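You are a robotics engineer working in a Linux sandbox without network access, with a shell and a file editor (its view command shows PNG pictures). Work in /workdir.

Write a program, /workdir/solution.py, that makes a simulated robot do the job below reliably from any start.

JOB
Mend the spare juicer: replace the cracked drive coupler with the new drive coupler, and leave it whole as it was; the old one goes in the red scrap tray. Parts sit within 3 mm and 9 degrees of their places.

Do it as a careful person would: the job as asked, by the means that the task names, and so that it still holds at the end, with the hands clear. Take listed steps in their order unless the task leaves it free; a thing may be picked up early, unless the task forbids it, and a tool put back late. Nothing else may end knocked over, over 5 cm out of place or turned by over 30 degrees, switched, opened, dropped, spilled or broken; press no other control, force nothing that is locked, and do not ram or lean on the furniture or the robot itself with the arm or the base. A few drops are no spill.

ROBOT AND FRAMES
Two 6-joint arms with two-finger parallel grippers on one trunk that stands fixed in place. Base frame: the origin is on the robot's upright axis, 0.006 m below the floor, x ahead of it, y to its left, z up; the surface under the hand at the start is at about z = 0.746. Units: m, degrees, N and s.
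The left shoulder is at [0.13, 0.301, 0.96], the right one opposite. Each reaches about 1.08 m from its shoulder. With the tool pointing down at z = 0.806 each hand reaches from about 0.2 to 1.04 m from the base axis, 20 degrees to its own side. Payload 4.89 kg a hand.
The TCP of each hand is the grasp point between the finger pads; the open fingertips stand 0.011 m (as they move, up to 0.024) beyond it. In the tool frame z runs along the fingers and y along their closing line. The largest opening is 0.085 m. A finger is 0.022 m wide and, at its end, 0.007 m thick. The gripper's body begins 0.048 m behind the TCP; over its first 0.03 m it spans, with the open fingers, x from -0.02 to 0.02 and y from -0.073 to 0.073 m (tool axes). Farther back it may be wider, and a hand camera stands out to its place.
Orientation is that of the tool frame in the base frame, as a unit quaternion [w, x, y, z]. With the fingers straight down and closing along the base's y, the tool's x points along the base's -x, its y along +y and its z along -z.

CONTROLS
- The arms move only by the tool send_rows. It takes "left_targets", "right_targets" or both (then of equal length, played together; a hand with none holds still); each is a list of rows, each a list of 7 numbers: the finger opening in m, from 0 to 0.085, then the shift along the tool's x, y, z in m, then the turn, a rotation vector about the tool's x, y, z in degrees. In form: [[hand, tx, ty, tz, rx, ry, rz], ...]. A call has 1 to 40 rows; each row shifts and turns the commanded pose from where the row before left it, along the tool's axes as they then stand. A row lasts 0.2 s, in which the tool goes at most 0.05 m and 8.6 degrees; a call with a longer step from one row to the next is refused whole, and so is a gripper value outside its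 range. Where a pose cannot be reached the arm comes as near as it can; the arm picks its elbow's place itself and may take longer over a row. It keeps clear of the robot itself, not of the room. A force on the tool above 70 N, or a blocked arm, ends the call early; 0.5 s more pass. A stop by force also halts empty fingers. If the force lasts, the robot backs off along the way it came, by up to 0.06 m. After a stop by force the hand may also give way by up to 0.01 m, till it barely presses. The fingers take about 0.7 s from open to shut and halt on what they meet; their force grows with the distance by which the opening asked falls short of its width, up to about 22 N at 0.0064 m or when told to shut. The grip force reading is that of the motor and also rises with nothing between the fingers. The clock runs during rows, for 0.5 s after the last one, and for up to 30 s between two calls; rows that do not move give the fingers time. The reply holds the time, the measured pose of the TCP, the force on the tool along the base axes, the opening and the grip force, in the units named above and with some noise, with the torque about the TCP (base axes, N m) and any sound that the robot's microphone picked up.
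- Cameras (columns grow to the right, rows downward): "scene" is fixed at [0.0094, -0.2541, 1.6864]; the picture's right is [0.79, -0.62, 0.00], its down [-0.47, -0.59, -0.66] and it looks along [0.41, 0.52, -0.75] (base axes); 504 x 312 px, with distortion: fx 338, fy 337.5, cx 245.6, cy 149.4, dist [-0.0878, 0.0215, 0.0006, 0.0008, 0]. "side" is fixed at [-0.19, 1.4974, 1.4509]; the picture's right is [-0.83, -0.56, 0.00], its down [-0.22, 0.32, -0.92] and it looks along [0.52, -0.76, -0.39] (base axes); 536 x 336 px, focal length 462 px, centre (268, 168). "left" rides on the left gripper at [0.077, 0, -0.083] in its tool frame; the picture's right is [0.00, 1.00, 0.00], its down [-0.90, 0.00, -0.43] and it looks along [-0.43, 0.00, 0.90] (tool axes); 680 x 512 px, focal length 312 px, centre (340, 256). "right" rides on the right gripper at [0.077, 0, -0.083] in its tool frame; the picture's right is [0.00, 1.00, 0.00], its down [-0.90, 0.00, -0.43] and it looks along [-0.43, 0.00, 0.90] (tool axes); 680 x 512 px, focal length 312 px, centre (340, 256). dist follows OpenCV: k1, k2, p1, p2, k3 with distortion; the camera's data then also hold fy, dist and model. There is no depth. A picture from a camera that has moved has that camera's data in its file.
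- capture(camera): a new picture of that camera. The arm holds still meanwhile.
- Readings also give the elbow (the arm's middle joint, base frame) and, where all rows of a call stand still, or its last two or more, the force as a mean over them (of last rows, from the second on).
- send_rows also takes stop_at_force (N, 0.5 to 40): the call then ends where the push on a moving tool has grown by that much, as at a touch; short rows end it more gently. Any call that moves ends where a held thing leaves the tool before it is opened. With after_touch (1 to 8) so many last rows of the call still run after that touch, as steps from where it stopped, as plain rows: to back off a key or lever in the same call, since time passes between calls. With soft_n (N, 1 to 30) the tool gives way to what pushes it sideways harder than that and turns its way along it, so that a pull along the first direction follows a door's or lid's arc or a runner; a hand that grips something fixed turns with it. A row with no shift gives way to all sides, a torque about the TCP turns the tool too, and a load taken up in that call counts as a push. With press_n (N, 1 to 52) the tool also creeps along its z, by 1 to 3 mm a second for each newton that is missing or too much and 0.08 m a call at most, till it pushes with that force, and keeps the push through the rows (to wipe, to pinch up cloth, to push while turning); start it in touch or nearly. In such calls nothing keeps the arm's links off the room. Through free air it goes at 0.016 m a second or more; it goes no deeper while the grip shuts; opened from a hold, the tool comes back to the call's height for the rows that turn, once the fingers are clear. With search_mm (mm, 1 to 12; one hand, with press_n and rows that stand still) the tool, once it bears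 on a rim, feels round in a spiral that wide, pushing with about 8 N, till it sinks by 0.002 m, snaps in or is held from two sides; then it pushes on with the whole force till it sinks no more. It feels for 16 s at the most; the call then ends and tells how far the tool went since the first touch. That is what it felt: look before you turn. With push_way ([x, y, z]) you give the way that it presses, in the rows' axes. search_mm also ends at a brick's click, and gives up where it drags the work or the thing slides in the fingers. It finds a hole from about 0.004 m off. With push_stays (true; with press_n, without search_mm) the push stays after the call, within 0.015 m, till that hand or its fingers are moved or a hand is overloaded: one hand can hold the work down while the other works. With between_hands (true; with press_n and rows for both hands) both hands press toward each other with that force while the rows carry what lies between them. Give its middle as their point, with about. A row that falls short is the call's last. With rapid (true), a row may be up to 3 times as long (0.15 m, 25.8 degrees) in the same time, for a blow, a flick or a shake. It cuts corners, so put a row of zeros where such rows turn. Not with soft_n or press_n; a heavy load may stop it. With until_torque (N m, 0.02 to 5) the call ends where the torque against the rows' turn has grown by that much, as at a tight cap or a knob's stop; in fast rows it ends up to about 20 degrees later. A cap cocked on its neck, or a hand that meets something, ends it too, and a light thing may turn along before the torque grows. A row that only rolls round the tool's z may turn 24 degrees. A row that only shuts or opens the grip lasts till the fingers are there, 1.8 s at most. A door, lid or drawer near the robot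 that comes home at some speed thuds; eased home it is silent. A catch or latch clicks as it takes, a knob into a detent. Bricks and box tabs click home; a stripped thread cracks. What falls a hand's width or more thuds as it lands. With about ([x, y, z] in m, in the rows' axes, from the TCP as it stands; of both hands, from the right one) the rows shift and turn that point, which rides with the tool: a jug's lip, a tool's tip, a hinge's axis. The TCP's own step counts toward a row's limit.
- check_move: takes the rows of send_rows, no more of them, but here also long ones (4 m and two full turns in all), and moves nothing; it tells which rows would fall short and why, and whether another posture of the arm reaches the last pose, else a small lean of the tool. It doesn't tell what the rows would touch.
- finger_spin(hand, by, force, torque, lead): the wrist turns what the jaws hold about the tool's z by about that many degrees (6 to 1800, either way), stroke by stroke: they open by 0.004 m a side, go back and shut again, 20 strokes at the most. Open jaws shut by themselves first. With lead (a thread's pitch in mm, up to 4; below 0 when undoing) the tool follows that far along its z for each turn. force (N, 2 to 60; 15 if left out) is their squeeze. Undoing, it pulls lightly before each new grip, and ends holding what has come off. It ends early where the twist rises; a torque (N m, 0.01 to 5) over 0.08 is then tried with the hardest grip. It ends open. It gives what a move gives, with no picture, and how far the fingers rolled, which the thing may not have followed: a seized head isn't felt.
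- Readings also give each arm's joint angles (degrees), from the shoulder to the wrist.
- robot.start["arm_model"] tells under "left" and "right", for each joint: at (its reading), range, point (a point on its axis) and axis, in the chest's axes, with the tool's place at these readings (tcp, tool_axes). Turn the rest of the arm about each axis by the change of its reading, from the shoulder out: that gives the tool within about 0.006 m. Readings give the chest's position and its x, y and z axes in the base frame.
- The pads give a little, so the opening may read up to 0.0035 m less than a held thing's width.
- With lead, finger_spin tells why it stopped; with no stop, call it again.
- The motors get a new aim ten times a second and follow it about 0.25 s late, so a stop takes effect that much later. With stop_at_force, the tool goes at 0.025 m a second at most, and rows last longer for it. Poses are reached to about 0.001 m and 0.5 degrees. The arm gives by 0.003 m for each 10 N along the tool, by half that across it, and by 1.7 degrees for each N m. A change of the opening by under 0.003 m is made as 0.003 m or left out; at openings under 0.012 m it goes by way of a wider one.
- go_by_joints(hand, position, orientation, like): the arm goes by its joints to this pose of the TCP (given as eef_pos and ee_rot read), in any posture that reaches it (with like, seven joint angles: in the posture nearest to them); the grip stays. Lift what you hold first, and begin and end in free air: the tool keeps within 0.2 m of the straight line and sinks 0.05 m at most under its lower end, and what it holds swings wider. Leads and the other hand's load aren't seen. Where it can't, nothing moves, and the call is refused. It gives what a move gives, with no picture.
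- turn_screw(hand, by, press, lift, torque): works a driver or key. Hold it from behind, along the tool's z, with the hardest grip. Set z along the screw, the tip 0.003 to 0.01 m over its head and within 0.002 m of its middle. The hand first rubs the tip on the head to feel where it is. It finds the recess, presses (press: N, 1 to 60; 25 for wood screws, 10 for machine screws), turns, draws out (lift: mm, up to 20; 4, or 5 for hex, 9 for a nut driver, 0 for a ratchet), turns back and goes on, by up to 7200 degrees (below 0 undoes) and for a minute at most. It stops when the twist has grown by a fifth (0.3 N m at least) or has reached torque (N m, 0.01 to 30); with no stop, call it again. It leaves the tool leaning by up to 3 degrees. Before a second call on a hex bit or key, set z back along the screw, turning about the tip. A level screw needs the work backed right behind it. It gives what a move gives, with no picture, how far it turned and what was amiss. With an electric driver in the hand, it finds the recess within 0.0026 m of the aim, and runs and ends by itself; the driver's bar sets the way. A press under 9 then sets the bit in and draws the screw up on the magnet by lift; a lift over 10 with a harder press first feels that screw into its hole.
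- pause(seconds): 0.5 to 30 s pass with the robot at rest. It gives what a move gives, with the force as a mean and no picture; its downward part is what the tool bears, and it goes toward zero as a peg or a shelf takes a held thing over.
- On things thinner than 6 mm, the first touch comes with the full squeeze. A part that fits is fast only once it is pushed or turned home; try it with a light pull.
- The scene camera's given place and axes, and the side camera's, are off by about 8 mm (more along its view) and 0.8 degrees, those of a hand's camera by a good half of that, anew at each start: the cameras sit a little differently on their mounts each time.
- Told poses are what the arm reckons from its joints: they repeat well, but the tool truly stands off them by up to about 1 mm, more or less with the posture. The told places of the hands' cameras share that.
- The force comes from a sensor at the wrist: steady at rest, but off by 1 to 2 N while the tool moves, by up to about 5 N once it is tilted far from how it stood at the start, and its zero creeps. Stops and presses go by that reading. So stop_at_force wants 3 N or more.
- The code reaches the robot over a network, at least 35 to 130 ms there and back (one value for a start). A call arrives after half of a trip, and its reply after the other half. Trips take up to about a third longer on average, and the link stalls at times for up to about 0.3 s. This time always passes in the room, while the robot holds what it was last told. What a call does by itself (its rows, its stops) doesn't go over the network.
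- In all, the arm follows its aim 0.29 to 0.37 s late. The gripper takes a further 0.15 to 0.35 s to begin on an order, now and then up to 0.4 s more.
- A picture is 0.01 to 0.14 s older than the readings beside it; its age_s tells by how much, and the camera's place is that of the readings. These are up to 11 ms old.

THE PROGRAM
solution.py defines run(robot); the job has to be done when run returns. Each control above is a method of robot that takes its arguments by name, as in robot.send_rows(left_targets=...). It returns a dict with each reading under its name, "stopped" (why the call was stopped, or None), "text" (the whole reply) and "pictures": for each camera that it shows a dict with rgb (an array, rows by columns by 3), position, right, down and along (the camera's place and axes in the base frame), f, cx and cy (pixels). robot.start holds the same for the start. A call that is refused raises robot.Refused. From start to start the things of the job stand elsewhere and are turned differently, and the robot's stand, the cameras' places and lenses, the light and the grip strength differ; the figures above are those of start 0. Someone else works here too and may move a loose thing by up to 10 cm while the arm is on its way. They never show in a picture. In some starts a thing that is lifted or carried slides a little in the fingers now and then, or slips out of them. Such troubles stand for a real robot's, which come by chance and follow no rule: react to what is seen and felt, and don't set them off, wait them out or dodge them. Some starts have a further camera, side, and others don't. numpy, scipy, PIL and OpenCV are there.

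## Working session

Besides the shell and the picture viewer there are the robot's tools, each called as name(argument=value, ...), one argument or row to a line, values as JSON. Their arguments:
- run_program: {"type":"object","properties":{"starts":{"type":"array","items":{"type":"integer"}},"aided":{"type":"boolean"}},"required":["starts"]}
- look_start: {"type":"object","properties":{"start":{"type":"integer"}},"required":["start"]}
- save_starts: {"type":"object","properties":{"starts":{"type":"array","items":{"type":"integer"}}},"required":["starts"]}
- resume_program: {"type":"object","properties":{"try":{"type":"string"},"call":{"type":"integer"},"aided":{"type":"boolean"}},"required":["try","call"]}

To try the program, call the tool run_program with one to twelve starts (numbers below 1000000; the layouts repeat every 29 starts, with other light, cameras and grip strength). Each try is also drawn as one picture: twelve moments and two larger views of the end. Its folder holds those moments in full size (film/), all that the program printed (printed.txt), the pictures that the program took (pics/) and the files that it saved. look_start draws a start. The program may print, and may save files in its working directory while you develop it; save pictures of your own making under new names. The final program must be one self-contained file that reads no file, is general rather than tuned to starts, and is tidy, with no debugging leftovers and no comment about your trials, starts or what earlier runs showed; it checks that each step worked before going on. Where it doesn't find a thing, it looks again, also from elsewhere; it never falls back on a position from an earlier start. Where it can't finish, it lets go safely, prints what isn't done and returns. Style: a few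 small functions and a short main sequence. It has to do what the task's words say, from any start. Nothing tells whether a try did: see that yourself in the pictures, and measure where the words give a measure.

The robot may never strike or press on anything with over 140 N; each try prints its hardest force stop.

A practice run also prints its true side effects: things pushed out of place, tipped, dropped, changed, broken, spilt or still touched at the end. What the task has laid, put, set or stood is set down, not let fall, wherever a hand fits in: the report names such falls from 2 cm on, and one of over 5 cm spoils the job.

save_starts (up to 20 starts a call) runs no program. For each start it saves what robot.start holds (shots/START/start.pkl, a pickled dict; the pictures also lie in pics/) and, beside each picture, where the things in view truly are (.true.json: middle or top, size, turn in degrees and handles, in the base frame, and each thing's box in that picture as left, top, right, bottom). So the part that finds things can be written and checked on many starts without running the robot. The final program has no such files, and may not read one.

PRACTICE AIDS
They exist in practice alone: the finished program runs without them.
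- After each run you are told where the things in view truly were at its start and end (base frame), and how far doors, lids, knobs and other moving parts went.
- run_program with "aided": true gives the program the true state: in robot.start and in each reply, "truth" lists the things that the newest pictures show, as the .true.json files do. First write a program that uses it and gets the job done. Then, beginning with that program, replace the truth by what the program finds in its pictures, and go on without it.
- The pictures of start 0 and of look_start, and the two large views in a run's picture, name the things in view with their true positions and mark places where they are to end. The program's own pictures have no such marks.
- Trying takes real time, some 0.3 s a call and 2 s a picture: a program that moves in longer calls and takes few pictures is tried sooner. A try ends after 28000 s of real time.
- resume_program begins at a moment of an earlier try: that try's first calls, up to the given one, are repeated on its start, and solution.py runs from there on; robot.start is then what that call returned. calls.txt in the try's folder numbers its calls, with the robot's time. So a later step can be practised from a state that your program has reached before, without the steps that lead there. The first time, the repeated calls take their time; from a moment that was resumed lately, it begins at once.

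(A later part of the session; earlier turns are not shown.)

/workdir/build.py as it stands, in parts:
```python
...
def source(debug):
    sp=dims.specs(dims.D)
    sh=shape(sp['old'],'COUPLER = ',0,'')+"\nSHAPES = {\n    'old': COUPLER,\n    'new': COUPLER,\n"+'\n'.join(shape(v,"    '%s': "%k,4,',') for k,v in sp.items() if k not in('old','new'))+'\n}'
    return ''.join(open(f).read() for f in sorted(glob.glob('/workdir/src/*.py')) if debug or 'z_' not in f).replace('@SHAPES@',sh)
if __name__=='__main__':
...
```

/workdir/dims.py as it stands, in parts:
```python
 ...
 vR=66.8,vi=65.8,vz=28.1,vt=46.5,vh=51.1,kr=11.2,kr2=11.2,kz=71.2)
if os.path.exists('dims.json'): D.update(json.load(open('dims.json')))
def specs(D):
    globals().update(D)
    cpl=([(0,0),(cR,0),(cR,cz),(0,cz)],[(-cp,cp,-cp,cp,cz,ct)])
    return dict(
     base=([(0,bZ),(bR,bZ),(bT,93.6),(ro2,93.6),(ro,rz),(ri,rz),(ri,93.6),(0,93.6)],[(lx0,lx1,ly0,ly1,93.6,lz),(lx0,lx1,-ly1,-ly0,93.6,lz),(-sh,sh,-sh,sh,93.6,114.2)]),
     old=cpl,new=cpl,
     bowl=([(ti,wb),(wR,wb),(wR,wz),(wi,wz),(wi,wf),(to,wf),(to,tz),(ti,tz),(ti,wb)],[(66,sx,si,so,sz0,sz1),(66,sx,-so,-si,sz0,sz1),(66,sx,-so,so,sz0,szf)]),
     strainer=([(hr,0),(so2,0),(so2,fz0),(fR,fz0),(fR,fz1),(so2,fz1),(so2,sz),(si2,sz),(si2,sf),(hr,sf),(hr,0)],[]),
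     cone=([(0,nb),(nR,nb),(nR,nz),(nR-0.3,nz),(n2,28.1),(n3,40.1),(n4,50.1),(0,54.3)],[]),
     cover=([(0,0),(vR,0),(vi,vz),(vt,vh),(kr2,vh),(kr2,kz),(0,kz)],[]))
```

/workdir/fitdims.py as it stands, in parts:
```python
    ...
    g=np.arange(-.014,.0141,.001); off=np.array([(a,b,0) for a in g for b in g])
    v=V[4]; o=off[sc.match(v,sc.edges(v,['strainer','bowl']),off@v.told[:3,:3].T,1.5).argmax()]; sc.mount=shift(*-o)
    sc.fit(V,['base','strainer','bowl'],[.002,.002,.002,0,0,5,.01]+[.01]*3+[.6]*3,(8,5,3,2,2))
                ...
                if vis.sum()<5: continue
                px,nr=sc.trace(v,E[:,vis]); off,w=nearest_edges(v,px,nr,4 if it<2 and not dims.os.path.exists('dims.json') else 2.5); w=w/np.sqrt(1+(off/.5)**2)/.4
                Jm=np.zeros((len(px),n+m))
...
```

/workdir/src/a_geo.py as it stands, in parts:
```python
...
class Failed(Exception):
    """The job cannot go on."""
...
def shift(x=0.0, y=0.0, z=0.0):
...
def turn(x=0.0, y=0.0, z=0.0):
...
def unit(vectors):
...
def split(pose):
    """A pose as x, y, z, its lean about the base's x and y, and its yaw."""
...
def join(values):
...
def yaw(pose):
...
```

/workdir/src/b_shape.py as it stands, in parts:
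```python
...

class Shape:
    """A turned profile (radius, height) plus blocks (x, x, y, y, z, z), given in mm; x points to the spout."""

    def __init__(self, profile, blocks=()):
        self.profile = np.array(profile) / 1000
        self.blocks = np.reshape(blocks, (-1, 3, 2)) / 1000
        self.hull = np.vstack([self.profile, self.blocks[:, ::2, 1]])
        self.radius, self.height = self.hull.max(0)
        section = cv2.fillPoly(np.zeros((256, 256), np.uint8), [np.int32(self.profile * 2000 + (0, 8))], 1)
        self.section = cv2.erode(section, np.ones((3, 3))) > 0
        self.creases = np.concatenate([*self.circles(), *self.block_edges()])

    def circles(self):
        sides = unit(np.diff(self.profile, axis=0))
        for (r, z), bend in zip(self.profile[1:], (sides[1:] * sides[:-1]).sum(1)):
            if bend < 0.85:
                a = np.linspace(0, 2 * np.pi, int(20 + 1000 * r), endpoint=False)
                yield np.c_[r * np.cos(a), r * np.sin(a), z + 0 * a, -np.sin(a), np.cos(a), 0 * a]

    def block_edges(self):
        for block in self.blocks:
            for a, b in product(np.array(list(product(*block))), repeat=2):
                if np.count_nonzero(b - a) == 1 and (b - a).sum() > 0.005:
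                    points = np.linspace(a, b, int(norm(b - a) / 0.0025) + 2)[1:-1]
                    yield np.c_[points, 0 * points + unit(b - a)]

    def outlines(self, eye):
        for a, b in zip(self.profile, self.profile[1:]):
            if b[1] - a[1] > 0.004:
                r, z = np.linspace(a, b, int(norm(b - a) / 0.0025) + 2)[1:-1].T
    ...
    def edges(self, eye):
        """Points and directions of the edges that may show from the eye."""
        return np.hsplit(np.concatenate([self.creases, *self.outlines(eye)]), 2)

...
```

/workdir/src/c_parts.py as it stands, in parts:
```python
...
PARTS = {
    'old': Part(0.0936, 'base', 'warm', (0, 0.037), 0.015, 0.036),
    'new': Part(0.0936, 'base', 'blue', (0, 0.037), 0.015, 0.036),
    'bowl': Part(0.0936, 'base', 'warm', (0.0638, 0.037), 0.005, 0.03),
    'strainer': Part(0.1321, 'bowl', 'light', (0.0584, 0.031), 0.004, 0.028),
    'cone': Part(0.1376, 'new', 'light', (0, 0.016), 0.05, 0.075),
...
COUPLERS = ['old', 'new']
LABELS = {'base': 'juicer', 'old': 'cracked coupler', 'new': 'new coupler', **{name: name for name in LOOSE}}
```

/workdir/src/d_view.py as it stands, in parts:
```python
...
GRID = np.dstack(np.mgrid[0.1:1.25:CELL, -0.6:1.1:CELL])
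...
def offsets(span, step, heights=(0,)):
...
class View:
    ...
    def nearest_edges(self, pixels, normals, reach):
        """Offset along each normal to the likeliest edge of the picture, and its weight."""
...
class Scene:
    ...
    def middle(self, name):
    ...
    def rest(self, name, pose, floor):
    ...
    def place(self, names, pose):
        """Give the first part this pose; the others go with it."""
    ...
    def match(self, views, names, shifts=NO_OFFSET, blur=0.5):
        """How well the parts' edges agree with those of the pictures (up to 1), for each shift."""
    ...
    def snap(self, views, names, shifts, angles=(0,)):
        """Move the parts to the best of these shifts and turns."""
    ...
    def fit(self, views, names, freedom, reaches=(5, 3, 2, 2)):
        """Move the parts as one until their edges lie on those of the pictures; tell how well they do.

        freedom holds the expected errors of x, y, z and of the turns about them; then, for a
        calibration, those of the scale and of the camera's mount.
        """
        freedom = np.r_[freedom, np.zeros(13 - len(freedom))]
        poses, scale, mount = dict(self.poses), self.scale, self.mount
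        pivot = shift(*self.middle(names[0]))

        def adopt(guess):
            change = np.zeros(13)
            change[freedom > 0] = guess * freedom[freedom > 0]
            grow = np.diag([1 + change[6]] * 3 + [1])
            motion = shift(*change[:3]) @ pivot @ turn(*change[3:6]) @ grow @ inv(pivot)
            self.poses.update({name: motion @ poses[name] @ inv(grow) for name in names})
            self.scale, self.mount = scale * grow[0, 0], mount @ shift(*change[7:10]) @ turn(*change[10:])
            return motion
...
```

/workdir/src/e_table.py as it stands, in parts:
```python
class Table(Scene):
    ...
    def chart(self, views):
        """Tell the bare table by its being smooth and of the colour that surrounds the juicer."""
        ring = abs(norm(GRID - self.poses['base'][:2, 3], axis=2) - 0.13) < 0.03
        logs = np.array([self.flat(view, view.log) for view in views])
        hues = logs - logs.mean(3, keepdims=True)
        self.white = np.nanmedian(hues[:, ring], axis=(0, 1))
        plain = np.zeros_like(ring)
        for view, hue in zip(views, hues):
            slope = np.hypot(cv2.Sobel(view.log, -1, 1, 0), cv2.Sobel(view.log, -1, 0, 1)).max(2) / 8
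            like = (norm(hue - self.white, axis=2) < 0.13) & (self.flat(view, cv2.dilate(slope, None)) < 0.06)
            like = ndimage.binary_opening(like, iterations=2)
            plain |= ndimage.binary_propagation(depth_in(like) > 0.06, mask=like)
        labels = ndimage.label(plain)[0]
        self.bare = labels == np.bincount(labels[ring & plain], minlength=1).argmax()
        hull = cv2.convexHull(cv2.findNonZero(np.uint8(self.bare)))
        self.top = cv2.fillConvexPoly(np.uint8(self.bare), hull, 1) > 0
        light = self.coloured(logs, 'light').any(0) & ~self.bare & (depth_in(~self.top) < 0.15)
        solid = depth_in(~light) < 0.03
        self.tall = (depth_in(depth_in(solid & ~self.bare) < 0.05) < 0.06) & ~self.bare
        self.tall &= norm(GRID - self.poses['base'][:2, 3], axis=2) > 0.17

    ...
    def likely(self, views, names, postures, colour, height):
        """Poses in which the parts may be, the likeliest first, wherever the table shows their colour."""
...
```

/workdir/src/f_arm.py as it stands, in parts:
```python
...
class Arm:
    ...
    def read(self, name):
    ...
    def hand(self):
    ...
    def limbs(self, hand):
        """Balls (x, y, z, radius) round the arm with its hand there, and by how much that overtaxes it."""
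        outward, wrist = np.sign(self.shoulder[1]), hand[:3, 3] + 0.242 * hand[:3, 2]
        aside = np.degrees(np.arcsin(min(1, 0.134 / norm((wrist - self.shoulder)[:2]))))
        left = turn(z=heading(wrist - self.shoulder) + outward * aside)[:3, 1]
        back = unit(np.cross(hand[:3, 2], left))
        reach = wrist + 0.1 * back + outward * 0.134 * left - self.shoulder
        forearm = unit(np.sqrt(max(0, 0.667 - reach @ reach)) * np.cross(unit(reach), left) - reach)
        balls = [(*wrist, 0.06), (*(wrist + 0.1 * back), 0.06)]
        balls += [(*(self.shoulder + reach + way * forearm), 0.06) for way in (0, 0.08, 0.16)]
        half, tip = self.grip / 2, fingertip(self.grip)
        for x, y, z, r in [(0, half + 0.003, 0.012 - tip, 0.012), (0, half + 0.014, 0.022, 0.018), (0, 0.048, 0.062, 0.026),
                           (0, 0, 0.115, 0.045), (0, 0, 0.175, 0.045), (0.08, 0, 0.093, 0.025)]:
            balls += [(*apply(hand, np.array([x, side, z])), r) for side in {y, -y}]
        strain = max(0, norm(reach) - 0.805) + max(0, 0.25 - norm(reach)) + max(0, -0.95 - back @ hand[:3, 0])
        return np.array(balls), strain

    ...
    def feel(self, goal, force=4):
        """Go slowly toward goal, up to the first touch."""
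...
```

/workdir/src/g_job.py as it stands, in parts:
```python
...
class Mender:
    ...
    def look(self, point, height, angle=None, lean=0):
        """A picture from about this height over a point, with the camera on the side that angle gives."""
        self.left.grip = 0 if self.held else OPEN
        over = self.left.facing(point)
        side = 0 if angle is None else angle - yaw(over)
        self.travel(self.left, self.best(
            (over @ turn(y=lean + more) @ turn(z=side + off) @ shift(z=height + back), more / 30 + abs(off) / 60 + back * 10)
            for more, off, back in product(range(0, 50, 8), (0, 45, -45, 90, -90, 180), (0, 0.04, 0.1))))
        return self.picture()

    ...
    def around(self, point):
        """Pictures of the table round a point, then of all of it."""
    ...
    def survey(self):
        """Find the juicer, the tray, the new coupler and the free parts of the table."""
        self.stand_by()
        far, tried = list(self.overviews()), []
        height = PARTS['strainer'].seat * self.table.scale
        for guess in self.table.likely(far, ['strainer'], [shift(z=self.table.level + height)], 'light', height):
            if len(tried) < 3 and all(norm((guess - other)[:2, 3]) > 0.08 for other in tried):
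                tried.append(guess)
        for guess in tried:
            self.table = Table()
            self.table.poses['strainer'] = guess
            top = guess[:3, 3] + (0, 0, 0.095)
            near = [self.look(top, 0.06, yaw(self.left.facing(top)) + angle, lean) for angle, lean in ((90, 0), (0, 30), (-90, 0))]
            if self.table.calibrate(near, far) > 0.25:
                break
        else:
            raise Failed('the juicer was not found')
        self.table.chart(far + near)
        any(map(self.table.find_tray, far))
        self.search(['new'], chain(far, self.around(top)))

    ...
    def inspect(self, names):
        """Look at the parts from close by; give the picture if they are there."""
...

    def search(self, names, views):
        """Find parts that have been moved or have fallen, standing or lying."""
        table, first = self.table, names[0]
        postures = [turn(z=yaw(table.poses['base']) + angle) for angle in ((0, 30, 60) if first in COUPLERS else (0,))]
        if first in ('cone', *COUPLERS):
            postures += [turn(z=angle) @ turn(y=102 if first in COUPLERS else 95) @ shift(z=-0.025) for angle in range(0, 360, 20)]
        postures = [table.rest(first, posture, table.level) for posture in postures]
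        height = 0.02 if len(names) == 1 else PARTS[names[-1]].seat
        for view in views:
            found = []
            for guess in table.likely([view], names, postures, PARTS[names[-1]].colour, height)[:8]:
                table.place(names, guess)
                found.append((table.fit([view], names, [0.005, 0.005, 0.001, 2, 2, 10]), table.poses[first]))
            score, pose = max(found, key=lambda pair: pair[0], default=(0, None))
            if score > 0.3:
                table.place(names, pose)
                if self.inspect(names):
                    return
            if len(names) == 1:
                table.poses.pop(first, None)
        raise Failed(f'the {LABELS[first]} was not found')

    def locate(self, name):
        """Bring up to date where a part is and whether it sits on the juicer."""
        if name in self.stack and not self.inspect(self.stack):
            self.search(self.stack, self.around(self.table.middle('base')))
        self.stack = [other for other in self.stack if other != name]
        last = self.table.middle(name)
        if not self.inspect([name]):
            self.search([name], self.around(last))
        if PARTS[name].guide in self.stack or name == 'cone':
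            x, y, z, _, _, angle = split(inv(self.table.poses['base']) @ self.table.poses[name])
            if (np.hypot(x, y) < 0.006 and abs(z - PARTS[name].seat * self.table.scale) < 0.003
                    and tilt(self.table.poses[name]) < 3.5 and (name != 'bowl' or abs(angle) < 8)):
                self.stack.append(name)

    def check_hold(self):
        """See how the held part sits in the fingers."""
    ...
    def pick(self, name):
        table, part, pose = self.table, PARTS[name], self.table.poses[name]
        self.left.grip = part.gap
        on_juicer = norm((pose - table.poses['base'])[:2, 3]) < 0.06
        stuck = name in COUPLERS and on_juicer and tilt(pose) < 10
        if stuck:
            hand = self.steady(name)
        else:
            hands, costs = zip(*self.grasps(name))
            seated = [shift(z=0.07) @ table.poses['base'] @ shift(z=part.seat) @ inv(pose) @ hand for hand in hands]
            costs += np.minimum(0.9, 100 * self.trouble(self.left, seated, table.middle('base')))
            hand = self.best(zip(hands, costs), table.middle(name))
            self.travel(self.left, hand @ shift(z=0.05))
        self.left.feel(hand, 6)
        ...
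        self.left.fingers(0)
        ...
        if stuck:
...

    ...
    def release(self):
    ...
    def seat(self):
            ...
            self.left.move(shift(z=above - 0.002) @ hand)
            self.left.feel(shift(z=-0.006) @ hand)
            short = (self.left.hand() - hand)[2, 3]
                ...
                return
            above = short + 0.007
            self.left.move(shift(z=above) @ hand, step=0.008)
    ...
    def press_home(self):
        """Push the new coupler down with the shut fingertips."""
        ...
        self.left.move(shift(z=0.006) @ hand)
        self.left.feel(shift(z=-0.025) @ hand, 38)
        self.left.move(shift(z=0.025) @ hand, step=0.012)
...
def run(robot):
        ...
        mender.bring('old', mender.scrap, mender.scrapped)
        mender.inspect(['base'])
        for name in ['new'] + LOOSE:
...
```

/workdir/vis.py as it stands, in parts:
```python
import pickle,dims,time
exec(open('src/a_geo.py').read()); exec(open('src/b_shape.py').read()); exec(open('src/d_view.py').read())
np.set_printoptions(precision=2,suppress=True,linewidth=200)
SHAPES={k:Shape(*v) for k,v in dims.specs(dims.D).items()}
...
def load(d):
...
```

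```bash
cd /workdir && cat > ed.py <<'E'
import glob
def sub(a,b,n=1):
    hits=[f for f in glob.glob('/workdir/src/*.py') if a in open(f).read()]
    assert len(hits)==1,(a,hits); s=open(hits[0]).read(); assert s.count(a)==n,(a,s.count(a)); open(hits[0],'w').write(s.replace(a,b))
def block(a,z,b):
    hits=[f for f in glob.glob('/workdir/src/*.py') if a in open(f).read()]
    assert len(hits)==1,(a,hits); s=open(hits[0]).read(); i=s.index(a); j=s.index(z,i+len(a)) if z else len(s); open(hits[0],'w').write(s[:i]+b+s[j:])
E
python3 - <<'E'
from ed import *
import json
block("class Shape:","    def block_edges",'''class Shape:
    """A turned profile (radius, height) plus blocks (x, x, y, y, z, z), given in mm; x points to the spout."""

    def __init__(self, profile, blocks=()):
        self.profile = np.array(profile) / 1000
        self.blocks = np.reshape(blocks, (-1, 3, 2)) / 1000
        self.hull = np.vstack([self.profile, self.profile[1] * (1, 0), self.blocks[:, ::2, 1]])
        self.radius, self.height = self.hull.max(0)
        section = cv2.fillPoly(np.zeros((256, 256), np.uint8), [np.int32(self.profile * 2000 + (0, 8))], 1)
        self.section = cv2.erode(section, np.ones((3, 3))) > 0
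        self.straight = list(self.block_edges())

    def circles(self, eye):
        """Sharp bends of the profile show all round, soft ones only on the outline."""
        sides = unit(np.diff(self.profile, axis=0))
        for (r, z), below, above in zip(self.profile[1:], sides, sides[1:]):
            a = np.linspace(0, 2 * np.pi, int(20 + 1000 * r), endpoint=False)
            sight = np.c_[z - eye[2] + 0 * a, eye[0] * np.cos(a) + eye[1] * np.sin(a) - r]
            shows = (below @ above < 0.7) | ((sight @ below) * (sight @ above) < 0)
            yield np.c_[r * np.cos(a), r * np.sin(a), z + 0 * a, -np.sin(a), np.cos(a), 0 * a][shows]

''')
sub("[self.creases, *self.outlines(eye)]","[*self.straight, *self.circles(eye), *self.outlines(eye)]")
sub("""        pivot = shift(*self.middle(names[0]))
""","""        pivot = poses[names[0]] @ shift(z=SHAPES[names[0]].height / 2)
        freedom[5] *= len(SHAPES[names[0]].blocks) > 0
""")
sub("of x, y, z and of the turns about them; then, for a\n        calibration,","of x, y, z and of the turns about the part's axes; then,\n        for a calibration,")
sub("""        ring = abs(norm(GRID""","""        self.level = self.poses['base'][2, 3]
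        ring = abs(norm(GRID""")
block("        if name in self.stack and not self.inspect","        last =","""        if name in self.stack:
            if not self.inspect(self.stack):
                self.search(self.stack, self.around(self.table.middle('base')))
            return
""")
sub("""        self.stack = [other for other in self.stack if other != name]
        rise""","        rise")
sub("""        self.left.grip = part.gap
""","""        self.left.grip, self.stack = part.gap, [other for other in self.stack if other != name]
""")
for a,b in (("0.0936","0.0931"),("0.1321","0.1316"),("0.1376","0.1371"),("0.1507","0.1500")):
    for f in('src/c_parts.py','vis.py'): s=open(f).read(); open(f,'w').write(s.replace(a,b))
s=open('dims.py').read().replace('93.6','93.1').replace('114.2','113.7').replace("(kr2,kz),(0,kz)","(kr2,kz),(kr,kz+2),(0,kz+2)"); open('dims.py','w').write(s)
D=json.load(open('dims.json'))
for k in 'wz wf tz wb sz0 sz1 szf fz1 sz sf'.split(): D[k]+=.5
D.update(fz0=15.3,kr=10.5,kr2=11.8); json.dump(D,open('dims.json','w'))
s=open('fitdims.py').read().replace("nearest_edges(v,","v.nearest_edges(").replace("sc.match(v,sc.edges(v,['strainer','bowl']),off@v.told[:3,:3].T,1.5)","sc.match([v],['strainer','bowl'],off@v.told[:3,:3].T,2)"); open('fitdims.py','w').write(s)
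s=open('vis.py').read().replace("exec(open('src/a_geo.py').read()); exec(open('src/b_shape.py').read()); exec(open('src/d_view.py').read())","import build; exec(build.source(False))"); open('vis.py','w').write(s)
E
python3 fitdims.py 5 008_start16 009_start{0,7,8,10,17,19,21,109,142,213} | tail -13 | cut -c1-900 | head -5; python3 build.py
```

```text
4 0.56 {'base': 0.41, 'strainer': 0.28, 'bowl': 0.49, 'cone': 0.37, 'old': 0.37, 'cover': 0.27, 'new': 0.29}
{'bR': 68.9, 'bZ': 2.5, 'bT': 62.3, 'ro': 35.5, 'ro2': 37.3, 'ri': 22.7, 'rz': 100.6, 'lx0': 48.9, 'lx1': 58.1, 'ly0': 10.7, 'ly1': 16.2, 'lz': 100.3, 'sh': 3.6, 'cR': 20.7, 'cz': 6.8, 'cp': 7.4, 'ct': 60.0, 'wR': 66.5, 'wi': 61.6, 'wz': 53.5, 'wf': 13.1, 'to': 15.8, 'ti': 12.4, 'tz': 36.5, 'wb': 13.7, 'sx': 93.8, 'so': 9.4, 'si': 6.7, 'sz0': 1.4, 'sz1': 25.0, 'szf': 12.5, 'fR': 67.4, 'fz0': 17.0, 'fz1': 17.0, 'so2': 60.3, 'si2': 57.0, 'sz': 32.7, 'sf': 3.1, 'hr': 12.3, 'nR': 25.4, 'nz': 18.3, 'nb': 0.2, 'n1': 25.5, 'n2': 23.2, 'n3': 16.8, 'n4': 7.5, 'vR': 65.6, 'vi': 66.1, 'vz': 27.2, 'vt': 46.8, 'vh': 49.2, 'kr': 10.4, 'kr2': 11.4, 'kz': 67.8}
008_start16 [-1.07 -0.05 -0.02 -0.07  0.47 -0.74 -3.05 -3.66 -0.31 -0.12  0.44]
009_start0 [-0.25 -0.2   0.96  0.27  0.43  6.99  1.4   2.2  -0.35  0.05 -0.22]
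009_start7 [-0.32 -0.11  0.79  0.16  0.42  2.14 -4.01  5.86 -0.04 -0.18 -0.24]
951 lines
```

run_program(
  starts=[0,21],
  aided=true,
)

```text
start 0: the program ran to its end; ended at 358 s after 147 calls; force stops 0; side effects: none; picture: runs/011_start0/film.png
truly, at the start (base frame, m): spare juicer middle [0.472, 0.342, 0.804], turned -49.0 degrees; new drive coupler middle [0.322, 0.452, 0.778], turned 20.0 degrees; juicer bowl middle [0.461, 0.332, 0.867], turned -49.0 degrees; pulp strainer middle [0.472, 0.342, 0.895], turned -49.0 degrees; reamer cone middle [0.472, 0.342, 0.911], turned -49.0 degrees; juicer cover middle [0.472, 0.342, 0.933], turned -49.0 degrees; scrap tray top [0.404, -0.042, 0.751], turned -79.0 degrees; red scrap tray middle [0.404, -0.042, 0.762], turned -79.0 degrees; spare juicer leaflet middle [0.684, 0.702, 0.89], turned -90.0 degrees
truly, at the end (base frame, m): spare juicer middle [0.472, 0.342, 0.804], turned -49.0 degrees; new drive coupler middle [0.255, 0.398, 0.778], turned 17.0 degrees; juicer bowl middle [0.78, 0.17, 0.774], turned -48.0 degrees; pulp strainer middle [0.4, 0.63, 0.763], turned -48.0 degrees; reamer cone middle [0.399, 0.18, 0.774], turned -49.0 degrees; juicer cover middle [0.58, 0.15, 0.782], turned -49.0 degrees; scrap tray top [0.404, -0.042, 0.751], turned -79.0 degrees
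new coupler: the fingers did not get it; trying again
new coupler: the left arm fell short; trying again
new coupler: the left arm fell short; trying again
new coupler: the left arm fell short; trying again
new coupler: the left arm fell short; trying again
new coupler: the left arm fell short; trying again
new coupler: the left arm fell short; trying again
Not done: the new coupler could not be put in its place

start 21: the program ran to its end; ended at 533 s after 316 calls; force stops 0; side effects: none; picture: runs/011_start21/film.png
truly, at the start (base frame, m): spare juicer middle [0.615, 0.228, 0.796], turned -80.0 degrees; new drive coupler middle [0.453, 0.16, 0.77], turned 73.0 degrees; juicer bowl middle [0.6, 0.225, 0.863], turned -80.0 degrees; pulp strainer middle [0.615, 0.228, 0.892], turned -80.0 degrees; reamer cone middle [0.615, 0.228, 0.909], turned -80.0 degrees; juicer cover middle [0.615, 0.228, 0.932], turned -80.0 degrees; scrap tray top [0.379, -0.234, 0.741], turned -99.0 degrees; red scrap tray middle [0.379, -0.234, 0.752], turned -99.0 degrees
truly, at the end (base frame, m): spare juicer middle [0.602, 0.283, 0.796], turned -86.0 degrees; new drive coupler middle [0.519, 0.419, 0.77], turned 100.0 degrees; juicer bowl middle [0.744, 0.057, 0.765], turned -79.0 degrees; pulp strainer middle [0.551, -0.001, 0.754], turned -79.0 degrees; reamer cone middle [0.461, 0.33, 0.765], turned -79.0 degrees; juicer cover middle [0.671, 0.45, 0.774], turned -80.0 degrees; cracked drive coupler middle [0.38, -0.237, 0.774], turned -79.0 degrees; scrap tray top [0.379, -0.234, 0.741], turned -99.0 degrees; spare juicer leaflet middle [0.909, 0.398, 0.873], turned -91.0 degrees
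, in seat
    self.locate(self.stack[-1])
    ~~~~~~~~~~~^^^^^^^^^^^^^^^^
  File "solution.py", line 924, in g
    r = f(self, *a, **k)
  File "solution.py", line 680, in locate
    self.search(self.stack, self.around(self.table.middle('base')))
    ~~~~~~~~~~~^^^^^^^^^^^^^^^^^^^^^^^^^^^^^^^^^^^^^^^^^^^^^^^^^^^^
  File "solution.py", line 924, in g
    r = f(self, *a, **k)
  File "solution.py", line 664, in search
    for guess in table.likely([view], names, postures, PARTS[names[-1]].colour, height)[:8]:
                                                       ~~~~~^^^^^^^^^^^
KeyError: 'base'
```

```bash
cd /workdir && sed -n "/locate ('new/,\$p" runs/011_start0/out.txt | grep -v "fit.* 0.[0-4]" | head -36 | cut -c1-150; echo; sed -n "/locate ('old/,\$p" runs/011_start21/out.txt | head -75 | cut -c1-150
```

```text
276 c104 > locate ('new',)
280 c105       l 10 [ 322.   453.1  951.2   -0.1   -0.1 -161.8] F [ 0.2 -0.1  0. ] o 85.2 0.1  
280 c106 > pick ('new',)
283 c107       l 9 [ 350.8  463.6  837.8   -9.4   27.8 -160.8] F [0.5 0.2 0.2] o 36.5 0.0  
287 c108       l 15 [ 327.   454.   793.4  -10.    27.7 -161.2] F [ 1.   0.  -0.2] o 36.5 0.1  
287 c108    felt left [-1.  -0.7 -0. ]
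289 c109       l 1 [ 327.   454.1  793.5  -10.    27.8 -161.4] F [1.  0.2 0.1] o 0.0 16.0  
289 c109 > recover None
291 c110       l 8 [ 327.   454.1  793.5  -10.    27.8 -161.4] F [0.8 0.1 0.1] o 0.0 15.9  
293 c111       l 1 [ 327.   454.1  793.5  -10.    27.8 -161.4] F [ 0.7  0.  -0.1] o 19.9 0.0  
295 c112       l 7 [ 327.2  454.2  853.7  -10.    27.8 -161.4] F [ 0.5  0.  -0.9] o 19.9 0.1  
297 c113       r 5 [ 360.  -620.1 1200.4   -0.1    0.1  146.2] F [-0.1 -0.6  0. ] o 52.3 0.0  
297 c113 > locate ('new',)
300 c114       l 9 [ 322.4  452.2  949.7    0.2    0.  -161.1] F [-0.5  0.  -0.6] o 85.2 0.0  
300 c115 > search (['new'],)
303 c116       l 6 [ 321.7  453.  1007.2    0.    -0.1 -172.9] F [-0.3  0.3 -0.6] o 85.2 0.1  
303 c117    fit p32 new 0.71 [254.5 397.9 747.    0.6  -1.  -82.7] ERR new [-1.  -0.4  0.9] yaw -9.7 tilt 1.2/0
303 c117    fit p32 new 0.71 [254.5 398.  747.    1.3  -0.9 -82.5] ERR new [-1.  -0.7  1. ] yaw -9.5 tilt 1.5/0
305 c118       l 9 [ 293.3  432.8  990.9    0.3   -4.7 -169.9] F [-0.3  0.2 -0.2] o 84.7 0.0  
306 c119       l 6 [ 293.4  432.8  990.9    0.3   -4.6 -169.9] F [-0.1  0.3 -0.3] o 84.7 0.0  
306 c119 > recover None
309 c120       l 8 [ 293.4  432.8  990.9    0.3   -4.6 -169.9] F [-0.3  0.2 -0.4] o 84.7 0.1  
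311 c121       l 7 [ 293.5  433.5 1050.6    0.3   -4.6 -169.9] F [-1.  -0.1 -0.8] o 85.2 0.1  
313 c122       r 5 [ 360.  -620.  1200.4   -0.1    0.1  146.2] F [ 0.2 -1.3  0.1] o 52.3 0.0  
313 c122 > locate ('new',)
314 c123       l 8 [ 292.   433.2 1048.4   -0.    -5.  -169.9] F [ 0.1 -0.1 -0.3] o 84.7 0.0  
315 c124       l 6 [ 291.9  433.3 1048.5   -0.    -5.  -169.9] F [-0.1  0.1 -0.3] o 84.7 0.1  
315 c124 > recover None
318 c125       l 8 [ 292.   433.3 1048.5   -0.    -5.  -169.9] F [-0.1 -0.1 -0.5] o 84.7 0.0  
320 c126       l 8 [ 291.1  432.4 1108.8   -0.    -5.  -169.9] F [-0.4 -0.1 -1.1] o 85.2 0.0  
322 c127       r 5 [ 359.9 -620.3 1199.3    0.3   -0.1  146.6] F [ 0.1 -1.  -0.2] o 52.3 0.0  
322 c127 > locate ('new',)
323 c128       l 10 [ 287.   430.  1098.2    0.1   -5.8 -169.3] F [ 0.1 -0.4  0.1] o 84.7 0.1  
324 c129       l 7 [ 287.1  429.9 1097.4    0.1   -5.8 -169.3] F [-0.2 -0.2  0.2] o 84.7 0.0  
324 c129 > recover None
326 c130       l 8 [ 287.1  429.9 1097.4    0.1   -5.8 -169.3] F [-0.1 -0.1  0.1] o 84.7 0.0  

182 c74 > locate ('old',)
186 c75       l 12 [ 615.7  228.   944.3    0.1    0.  -169.2] F [ 0.2 -0.4 -0.7] o 85.1 0.0  
186 c76    fit p24 base+old 0.76 [ 615.6  227.8  737.2   -0.     0.  -169. ] ERR base [ 0.6 -0.2  1.4] yaw 1.0 tilt 0.0/0
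186 c76 > pick ('old',)
186 c76 > steady ('old',)
192 c77       l 16 [616.3 228.1 987.2  -0.2   0.1 101. ] F [-0.1  0.  -0.6] o 36.4 0.1  
201 c78       r 39 [ 600.2  151.1  914.1   56.9  -10.7 -100.8] F [-3.5  1.4  1.8] o 55.3 0.0  
203 c79       r 7 [ 612.3  210.3  875.9   57.1  -10.9 -100.5] F [-2.6  1.2  2.1] o 55.3 0.1  
205 c80       r 9 [ 612.5  209.1  862.3   57.4  -10.8 -100.5] F [-2.6  1.2  3. ] o 55.3 0.3 stopped in row 6 (right hand): the force on the tool chang
205 c80    felt right [ 0.3 -0.5 11.2]
206 c81       r 6 [ 612.5  209.   862.1   57.6  -10.7 -100.6] F [-3.1  1.1 14.5] o 55.3 0.1  
208 c82       l 4 [615.5 227.9 927.4  -0.2   0.1 101. ] F [ 0.2 -0.1  0. ] o 36.4 0.1  
211 c83       l 13 [615.9 228.  887.7   0.   -0.2 101.1] F [1.3 1.  3.4] o 36.4 0.1  
211 c83    felt left [0.3 0.2 0.7]
213 c84       l 1 [615.4 227.9 886.7   0.   -0.2 101.1] F [-0.4  0.2  1. ] o 15.7 37.8  
215 c85       l 8 [615.3 227.5 928.2   0.   -0.3 101.1] F [ 0.  -0.1 -0.4] o 15.7 37.7  
215 c86    fit p25 old 0.53 [ 615.7  227.1  875.     0.7   -0.1 -169.1] ERR old [ 0.7 -0.3 -0.5] yaw -0.1 tilt 0.7/0
215 c86    hold [ -0.5  -0.  -53.2   0.1  -0.7  89.8]
218 c87       r 10 [ 599.1  134.6  915.7   57.   -10.5 -100.8] F [-2.5  1.4  1.8] o 55.3 0.0  
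219 c88       r 3 [ 597.8  133.9  920.9   57.2  -10.7 -100.4] F [-2.4  1.8  1.4] o 55.3 0.1  
228 c89       r 38 [ 361.6 -622.1 1196.1    0.3   -0.1  146.3] F [0.2 0.2 0.7] o 55.3 0.1  
229 c90       r 3 [ 359.8 -620.9 1200.     0.3   -0.1  146.3] F [-0.8  0.6  0. ] o 55.3 0.0  
229 c90 > scrap old
234 c91       l 21 [ 378.5 -235.6  996.6    0.1    0.1  115.6] F [ 0.7  0.2 -0.5] o 15.7 37.9  
235 c92       l 3 [ 380.5 -237.1  997.8    0.1    0.1  116.1] F [ 0.2 -0.1 -0.3] o 15.7 38.1  
235 c93    tray True [ 380.1 -237.1] [0.379, -0.234, 0.752]
238 c94       l 8 [ 379.6 -235.1  864.1   -0.5   -0.   101.2] F [ 0.1 -0.8  0.1] o 15.7 38.1  
238 c95    fit p27 old 0.56 [ 379.9 -236.2  810.4    0.4   -0.1 -169.1] ERR old [-0.2 -1.5 -1.2] yaw -0.1 tilt 0.4/1
238 c95    hold [ -0.7  -0.1 -53.7  -0.2  -0.9  89.7]
243 c96       l 23 [ 380.3 -236.1  793.3   -1.    -0.3  101.2] F [ 0.6 -1.   0.9] o 15.7 37.7 stopped in row 21 (left hand): the force on the tool cha
243 c96    felt left [ 0.6 -0.  10.9]
244 c97       l 1 [ 380.3 -236.   793.3   -0.8   -0.6  101.2] F [ 1.1 -0.1  0.6] o 36.4 0.1  
246 c98       l 7 [ 379.8 -235.7  843.1   -0.8   -0.6  101.2] F [ 0.4 -0.7 -0.6] o 36.4 0.1  
246 c98 > locate ('old',)
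251 c99       l 17 [ 380.8 -237.4  849.5   -0.3    0.2 -169.1] F [ 0.  -0.3 -0.6] o 85.1 0.0  
251 c100    fit p28 old 0.63 [ 381.1 -237.1  740.6   -0.2    0.2  -79.6] ERR old [ 1.2 -0.1  0.1] yaw -0.6 tilt 0.2/0
256 c101       l 21 [ 616.5  227.   904.7    0.2    0.  -169.1] F [ 0.6 -0.6  0.7] o 85.1 0.1  
258 c102       l 3 [ 615.9  227.8  902.7    0.2    0.  -169.2] F [ 1.3 -0.2  0.1] o 85.1 0.0  
258 c103    fit p29 base 0.66 [ 615.4  227.7  737.2   -0.     0.  -169. ] ERR base [ 0.4 -0.3  1.4] yaw 1.0 tilt 0.0/0
258 c103 > locate ('new',)
260 c104       l 10 [453.4 159.  843.7  -0.1  -0.3 163.1] F [ 0.4 -0.1  0.3] o 85.1 0.1  
260 c105    fit p30 new 0.76 [453.6 159.4 736.3   0.1   0.2 163.3] ERR new [ 0.8 -0.6 -0.3] yaw 0.3 tilt 0.3/0
260 c105 > pick ('new',)
263 c106       l 5 [453.7 159.  838.3   0.1   0.5 163.1] F [ 0.5 -0.4  0.4] o 36.0 0.0  
267 c107       l 15 [453.9 158.9 787.2   0.1   0.5 163.1] F [ 1.  -0.3  0.7] o 36.0 0.0  
267 c107    felt left [ 0.1 -0.4 -0.8]
268 c108       l 1 [453.9 158.8 787.2   0.1   0.5 163.6] F [ 0.9 -0.3  1.2] o 15.7 38.0  
271 c109       l 8 [453.3 159.1 827.6   0.1   0.5 163.6] F [ 0.4 -0.2 -0.4] o 15.7 37.8  
271 c110    fit p31 new 0.51 [453.3 159.1 774.7   0.3   1.1 162.6] ERR new [ 1.9 -0.1 -1.8] yaw -1.4 tilt 1.1/0
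271 c110    hold [ -0.4  -0.1 -52.9  -0.   -0.6  -1. ]
271 c110 > seat new
274 c111       l 11 [ 614.4  227.1  918.3    0.2   -0.9 -168.4] F [ 0.3 -0.5  0.1] o 15.7 37.9  
274 c112    fit p32 new 0.59 [ 615.5  226.9  866.1   -0.3   -0.6 -169.7] ERR new [ 1.1  0.1 -1.5] yaw -0.7 tilt 0.7/1
274 c112    hold [ -0.2   0.4 -52.2   0.5  -0.4  -1.3]
275 c113       l 3 [ 615.4  227.9  915.3    0.5   -0.1 -167.5] F [-0.1 -0.4  0.3] o 15.7 37.2  
277 c114       l 11 [ 614.5  227.5  904.2    0.5   -0.1 -167.5] F [ 0.7 -0.3  0.9] o 15.7 38.0 stopped in row 5 (left hand): the force on the tool cha
277 c114    felt left [-0.3 -0.1 22.7]
278 c115       l 3 [ 615.6  228.2  908.2    0.6   -0.5 -167.9] F [ 0.3 -0.2 -9.9] o 15.7 37.9  
280 c116       l 3 [ 614.6  227.5  911.3    0.6   -0.5 -167.9] F [  0.4  -0.6 -10.9] o 15.7 38.0  
280 c117    fit p33 new 0.61 [ 615.3  227.8  859.4    0.1   -0.5 -169.1] ERR new [ 1.  -0.3 -0.2] yaw -1.1 tilt 0.5/1
280 c117    hold [ -0.2   0.3 -52.    0.5  -0.2  -1.1]
281 c118       l 3 [ 613.5  227.3  909.2    0.5   -0.1 -167.5] F [  0.9   0.2 -10.1] o 15.7 37.9  
282 c119       l 9 [ 613.9  227.1  904.2    0.5   -0.1 -167.6] F [-0.1 -0.7 -0.1] o 15.7 37.5 stopped in row 4 (left hand): the force on the tool chan
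282 c119    felt left [-0.  -0.2 22.9]
284 c120       l 3 [ 614.   227.3  908.2    0.4   -0.1 -168.1] F [-0.5 -0.6 -9.6] o 15.7 37.7  
285 c121       l 3 [ 613.8  227.   914.4    0.4   -0.1 -168.1] F [  0.5  -0.5 -10.1] o 15.7 37.7  
285 c122    fit p34 new 0.60 [ 613.8  227.   862.4   -0.1   -0.  -169.2] ERR new [ 0.8  0.1 -0.1] yaw -1.2 tilt 0.1/1
285 c122    hold [  0.1   0.3 -52.    0.4  -0.2  -1.2]
287 c123       l 3 [ 616.6  228.6  909.1    0.8    0.2 -167.6] F [ 0.4  0.  -9.4] o 15.7 38.1  
288 c124       l 9 [ 616.1  228.   904.4    0.8    0.2 -167.7] F [ 0.  -0.5 -8.4] o 15.7 38.2 stopped in row 3 (left hand): the force on the tool chan
288 c124    felt left [-0.4  0.2 23.1]
289 c125       l 3 [ 616.6  227.3  911.3    0.4   -0.1 -168.2] F [  0.8   0.4 -10.1] o 15.7 37.8  
289 c126    fit p35 new 0.60 [ 616.7  227.3  859.6   -0.3   -0.1 -169.4] ERR new [ 0.6  0.5 -0.9] yaw -1.4 tilt 0.4/1
289 c126    hold [  0.1   0.3 -51.7   0.7  -0.2  -1.2]
290 c127       l 3 [ 615.2  226.6  909.2    0.4   -0.1 -167.7] F [  0.8   0.2 -10.2] o 15.7 38.0  
```

View /workdir/runs/011_start21/film.png

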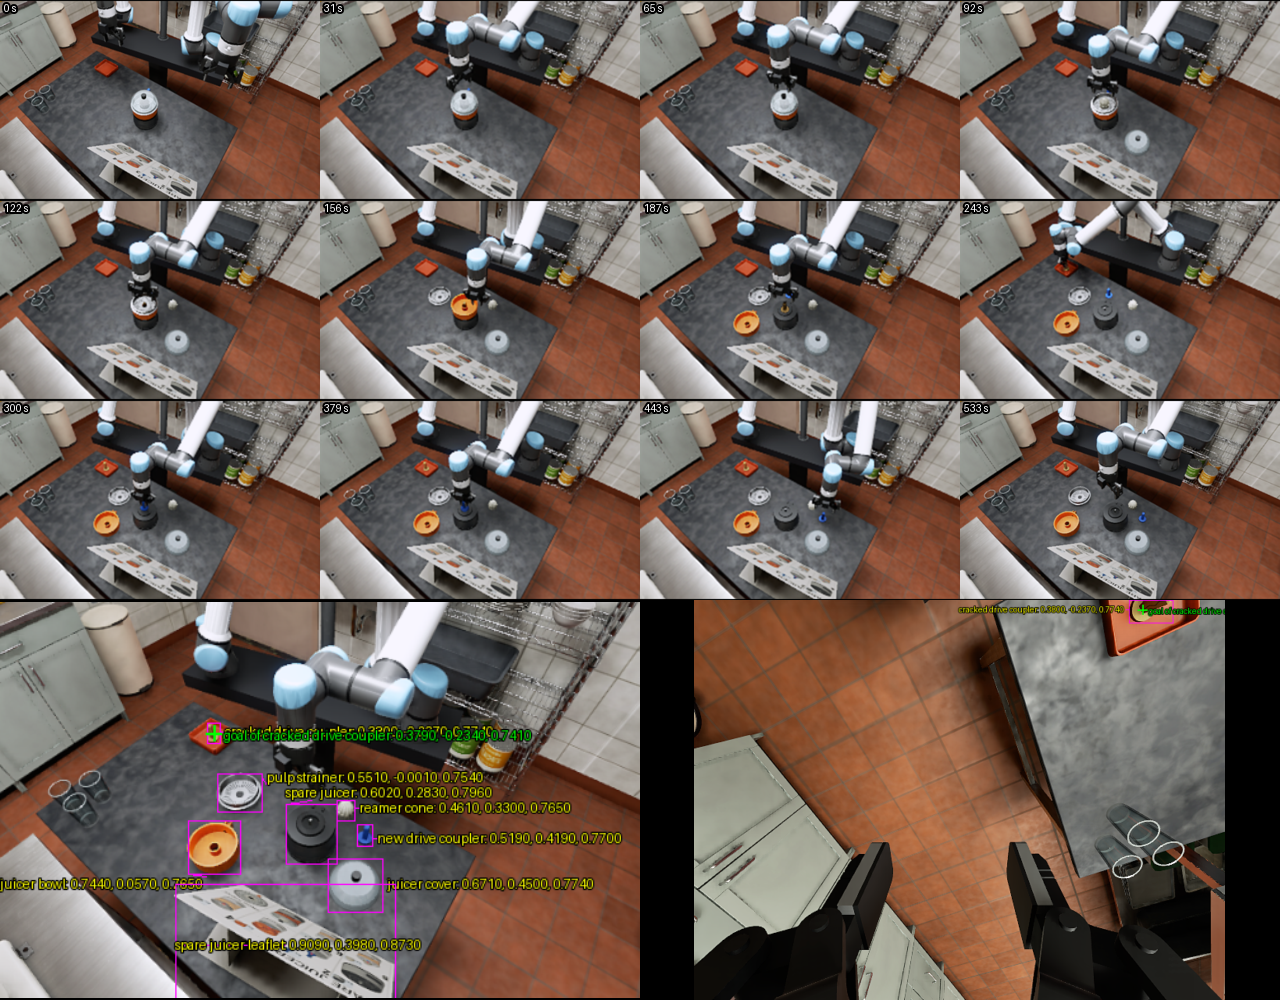

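```bash
cd /workdir && python3 - <<'E'
from ed import *
import json
for b,a in (("0.0936","0.0931"),("0.1321","0.1316"),("0.1376","0.1371"),("0.1505","0.1500")):
    for f in('src/c_parts.py','vis.py'): s=open(f).read(); open(f,'w').write(s.replace(a,b))
s=open('dims.py').read().replace('93.1','93.6').replace('113.7','114.2').replace("(0,0),(cR,0)","(0,cb),(cR,cb)").replace("(0,0),(vR,0)","(0,vb),(vR,vb)").replace("(hr,0),(so2,0)","(hr,sb),(so2,sb)").replace("(hr,0)]","(hr,sb)]"); open('dims.py','w').write(s)
D=json.load(open('dims.json'))
for k in D: D[k]*=1.004
for k in 'wz wf tz wb sz0 sz1 szf fz1 sz sf cz ct nz nb vz vh kz rz lz'.split(): D[k]+=.7
D.update(fz0=15.3,cb=.7,vb=.7,sb=.5); json.dump(D,open('dims.json','w'))
sub("""        strain = max(0, norm(reach) - 0.805) + max(0, 0.25 - norm(reach)) + max(0, -0.95 - back @ hand[:3, 0])
        return np.array(balls), strain""","""        excess = [norm(reach) - 0.805, 0.145 - norm(reach), 0.24 - out, -0.95 - back @ hand[:3, 0]]
        return np.array(balls), np.maximum(excess, 0).sum()""")
sub("""        aside = np.degrees(np.arcsin(min(1, 0.134 / norm((wrist - self.shoulder)[:2]))))
""","""        out = norm((wrist - self.shoulder)[:2])
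        aside = np.degrees(np.arcsin(min(1, 0.134 / out)))
""")
sub("more / 30 + abs(off)","abs(more) / 30 + abs(off)"); sub("range(0, 50, 8)","range(-24, 50, 8)")
block("    def search(self","    def locate",'''    def search(self, name, views):
        """Find a part on the table, standing or lying."""
        table, names = self.table, [name]
        postures = [turn(z=yaw(table.poses['base']) + angle) for angle in ((0, 30, 60) if name in COUPLERS else (0,))]
        if name in ('cone', *COUPLERS):
            postures += [turn(z=angle) @ turn(y=102 if name in COUPLERS else 95) @ shift(z=-0.025) for angle in range(0, 360, 20)]
        postures = [table.rest(name, posture, table.level) for posture in postures]
        for view in views:
            found = []
            for guess in table.likely([view], names, postures, PARTS[name].colour, 0.02)[:6]:
                table.place(names, guess)
                found.append((table.fit([view], names, [0.005, 0.005, 0.001, 3, 3, 10]), table.poses[name]))
            score, pose = max(found, key=lambda pair: pair[0], default=(0, None))
            if score > 0.3:
                table.place(names, pose)
                if self.inspect(names):
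                    return
        raise Failed(f'the {LABELS[name]} was not found')

    def locate_juicer(self):
        """Bring up to date where the juicer stands, with all that sits on it."""
        last = self.table.poses['base']
        views = self.around(last[:, 3])
        while not self.inspect(self.stack):
            self.table.place(self.stack, last)
            view = next(views, None)
            if view is None:
                raise Failed('the juicer was lost from sight')
            self.table.snap([view], self.stack, offsets(0.12, 0.004))
            self.table.snap([view], self.stack, offsets(0.002, 0.002), range(-45, 46, 3))

''')
block("        if name in self.stack:\n","        last =","""        if name in self.stack:
            return self.locate_juicer()
""")
sub("self.search([name], ","self.search(name, "); sub("self.search(['new'], ","self.search('new', ")
sub("self.locate(self.stack[-1])","self.locate_juicer()"); sub("mender.inspect(['base'])","mender.locate_juicer()")
block("            self.left.feel(shift(z=-0.006) @ hand)","            above = short","""            self.left.feel(shift(z=-0.006) @ hand, 15 if name == 'new' else 4)
            if name == 'new':
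                self.check_hold()
            short = (self.left.hand() @ self.in_hand - goal)[2, 3]
            if short < (0.018 * table.scale if name == 'new' else 0.003):
                self.release()
                return name == 'new' and self.press_home()
""")
sub("self.left.feel(shift(z=-0.025) @ hand, 38)","self.left.feel(shift(z=-0.035) @ hand, 40)")
E
python3 fitdims.py 4 008_start16 009_start{0,7,8,10,17,19,21,109,142,213} | tail -13 | cut -c1-900 | head -5; python3 build.py
cat > rep.py <<'E'
import sys,re,glob
for d in sorted(glob.glob(f'runs/{sys.argv[1]}_*'),key=lambda d:int(d.split('start')[1].split('_')[0])):
    L=open(d+'/out.txt').read().split('\n'); o=[]; seat=None; pick=None
    for l in L:
        m=re.search(r'> (\w+) \(?\'?(\w+)',l)
        if m:
            seat=m[1] in('seat','press_home')
            if m[1]=='seat': o.append('|'+m[2][:3])
            if m[1] in('recover','search') and int(l.split()[1][1:])>20: o.append('<%s %s %s>'%(m[1],m[2],l.split()[1]))
        if seat and 'felt' in l: o.append(l.split()[-1].strip('[]'))
        if "['" in l: o.append(l.split()[1]+l[l.index("['"):])
    last={}
    for l in L:
        m=re.search(r'fit p\d+ (\w+) (\S+) .*ERR \w+ \[(.*)\] yaw (\S+) tilt (\S+)',l)
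        if m: last[m[1]]='%s:%s/%.1f'%(m[1][:3],m[2][1:],max(abs(float(v)) for v in m[3].split()))
    print(d[14:],' '.join(o),'#',' '.join(last.values()) if len(sys.argv)>2 else '',L[-2].split('cpu')[-1][:5])
E
```

```text
3 2.44 {'base': 0.42, 'strainer': 0.3, 'bowl': 0.47, 'cone': 0.39, 'old': 0.36, 'cover': 0.28, 'new': 0.3}
{'bR': 69.1, 'bZ': 2.9, 'bT': 62.6, 'ro': 35.6, 'ro2': 37.4, 'ri': 22.7, 'rz': 101.3, 'lx0': 49.0, 'lx1': 58.3, 'ly0': 10.8, 'ly1': 16.2, 'lz': 100.9, 'sh': 3.6, 'cR': 20.7, 'cz': 7.1, 'cp': 7.4, 'ct': 60.3, 'wR': 66.6, 'wi': 61.9, 'wz': 53.8, 'wf': 13.3, 'to': 15.9, 'ti': 12.4, 'tz': 36.8, 'wb': 13.8, 'sx': 93.6, 'so': 9.4, 'si': 6.8, 'sz0': 1.6, 'sz1': 25.2, 'szf': 13.0, 'fR': 67.6, 'fz0': 17.2, 'fz1': 17.3, 'so2': 60.5, 'si2': 57.1, 'sz': 33.0, 'sf': 3.2, 'hr': 12.3, 'nR': 25.5, 'nz': 18.7, 'nb': 0.6, 'n1': 25.6, 'n2': 23.3, 'n3': 17.1, 'n4': 7.5, 'vR': 66.0, 'vi': 66.3, 'vz': 27.6, 'vt': 46.9, 'vh': 49.7, 'kr': 10.5, 'kr2': 11.4, 'kz': 68.3, 'cb': 0.5, 'vb': 2.6, 'sb': 9.6}
008_start16 [-1.06 -0.02 -0.03 -0.05  0.09 -0.68 -2.87 -3.73 -0.3  -0.13  0.44]
009_start0 [-0.25 -0.21  0.78  0.28  0.06  6.96  1.44  2.26 -0.35  0.06 -0.23]
009_start7 [-0.29 -0.12  0.6   0.16  0.09  2.15 -3.91  5.82 -0.04 -0.18 -0.25]
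960 lines
```

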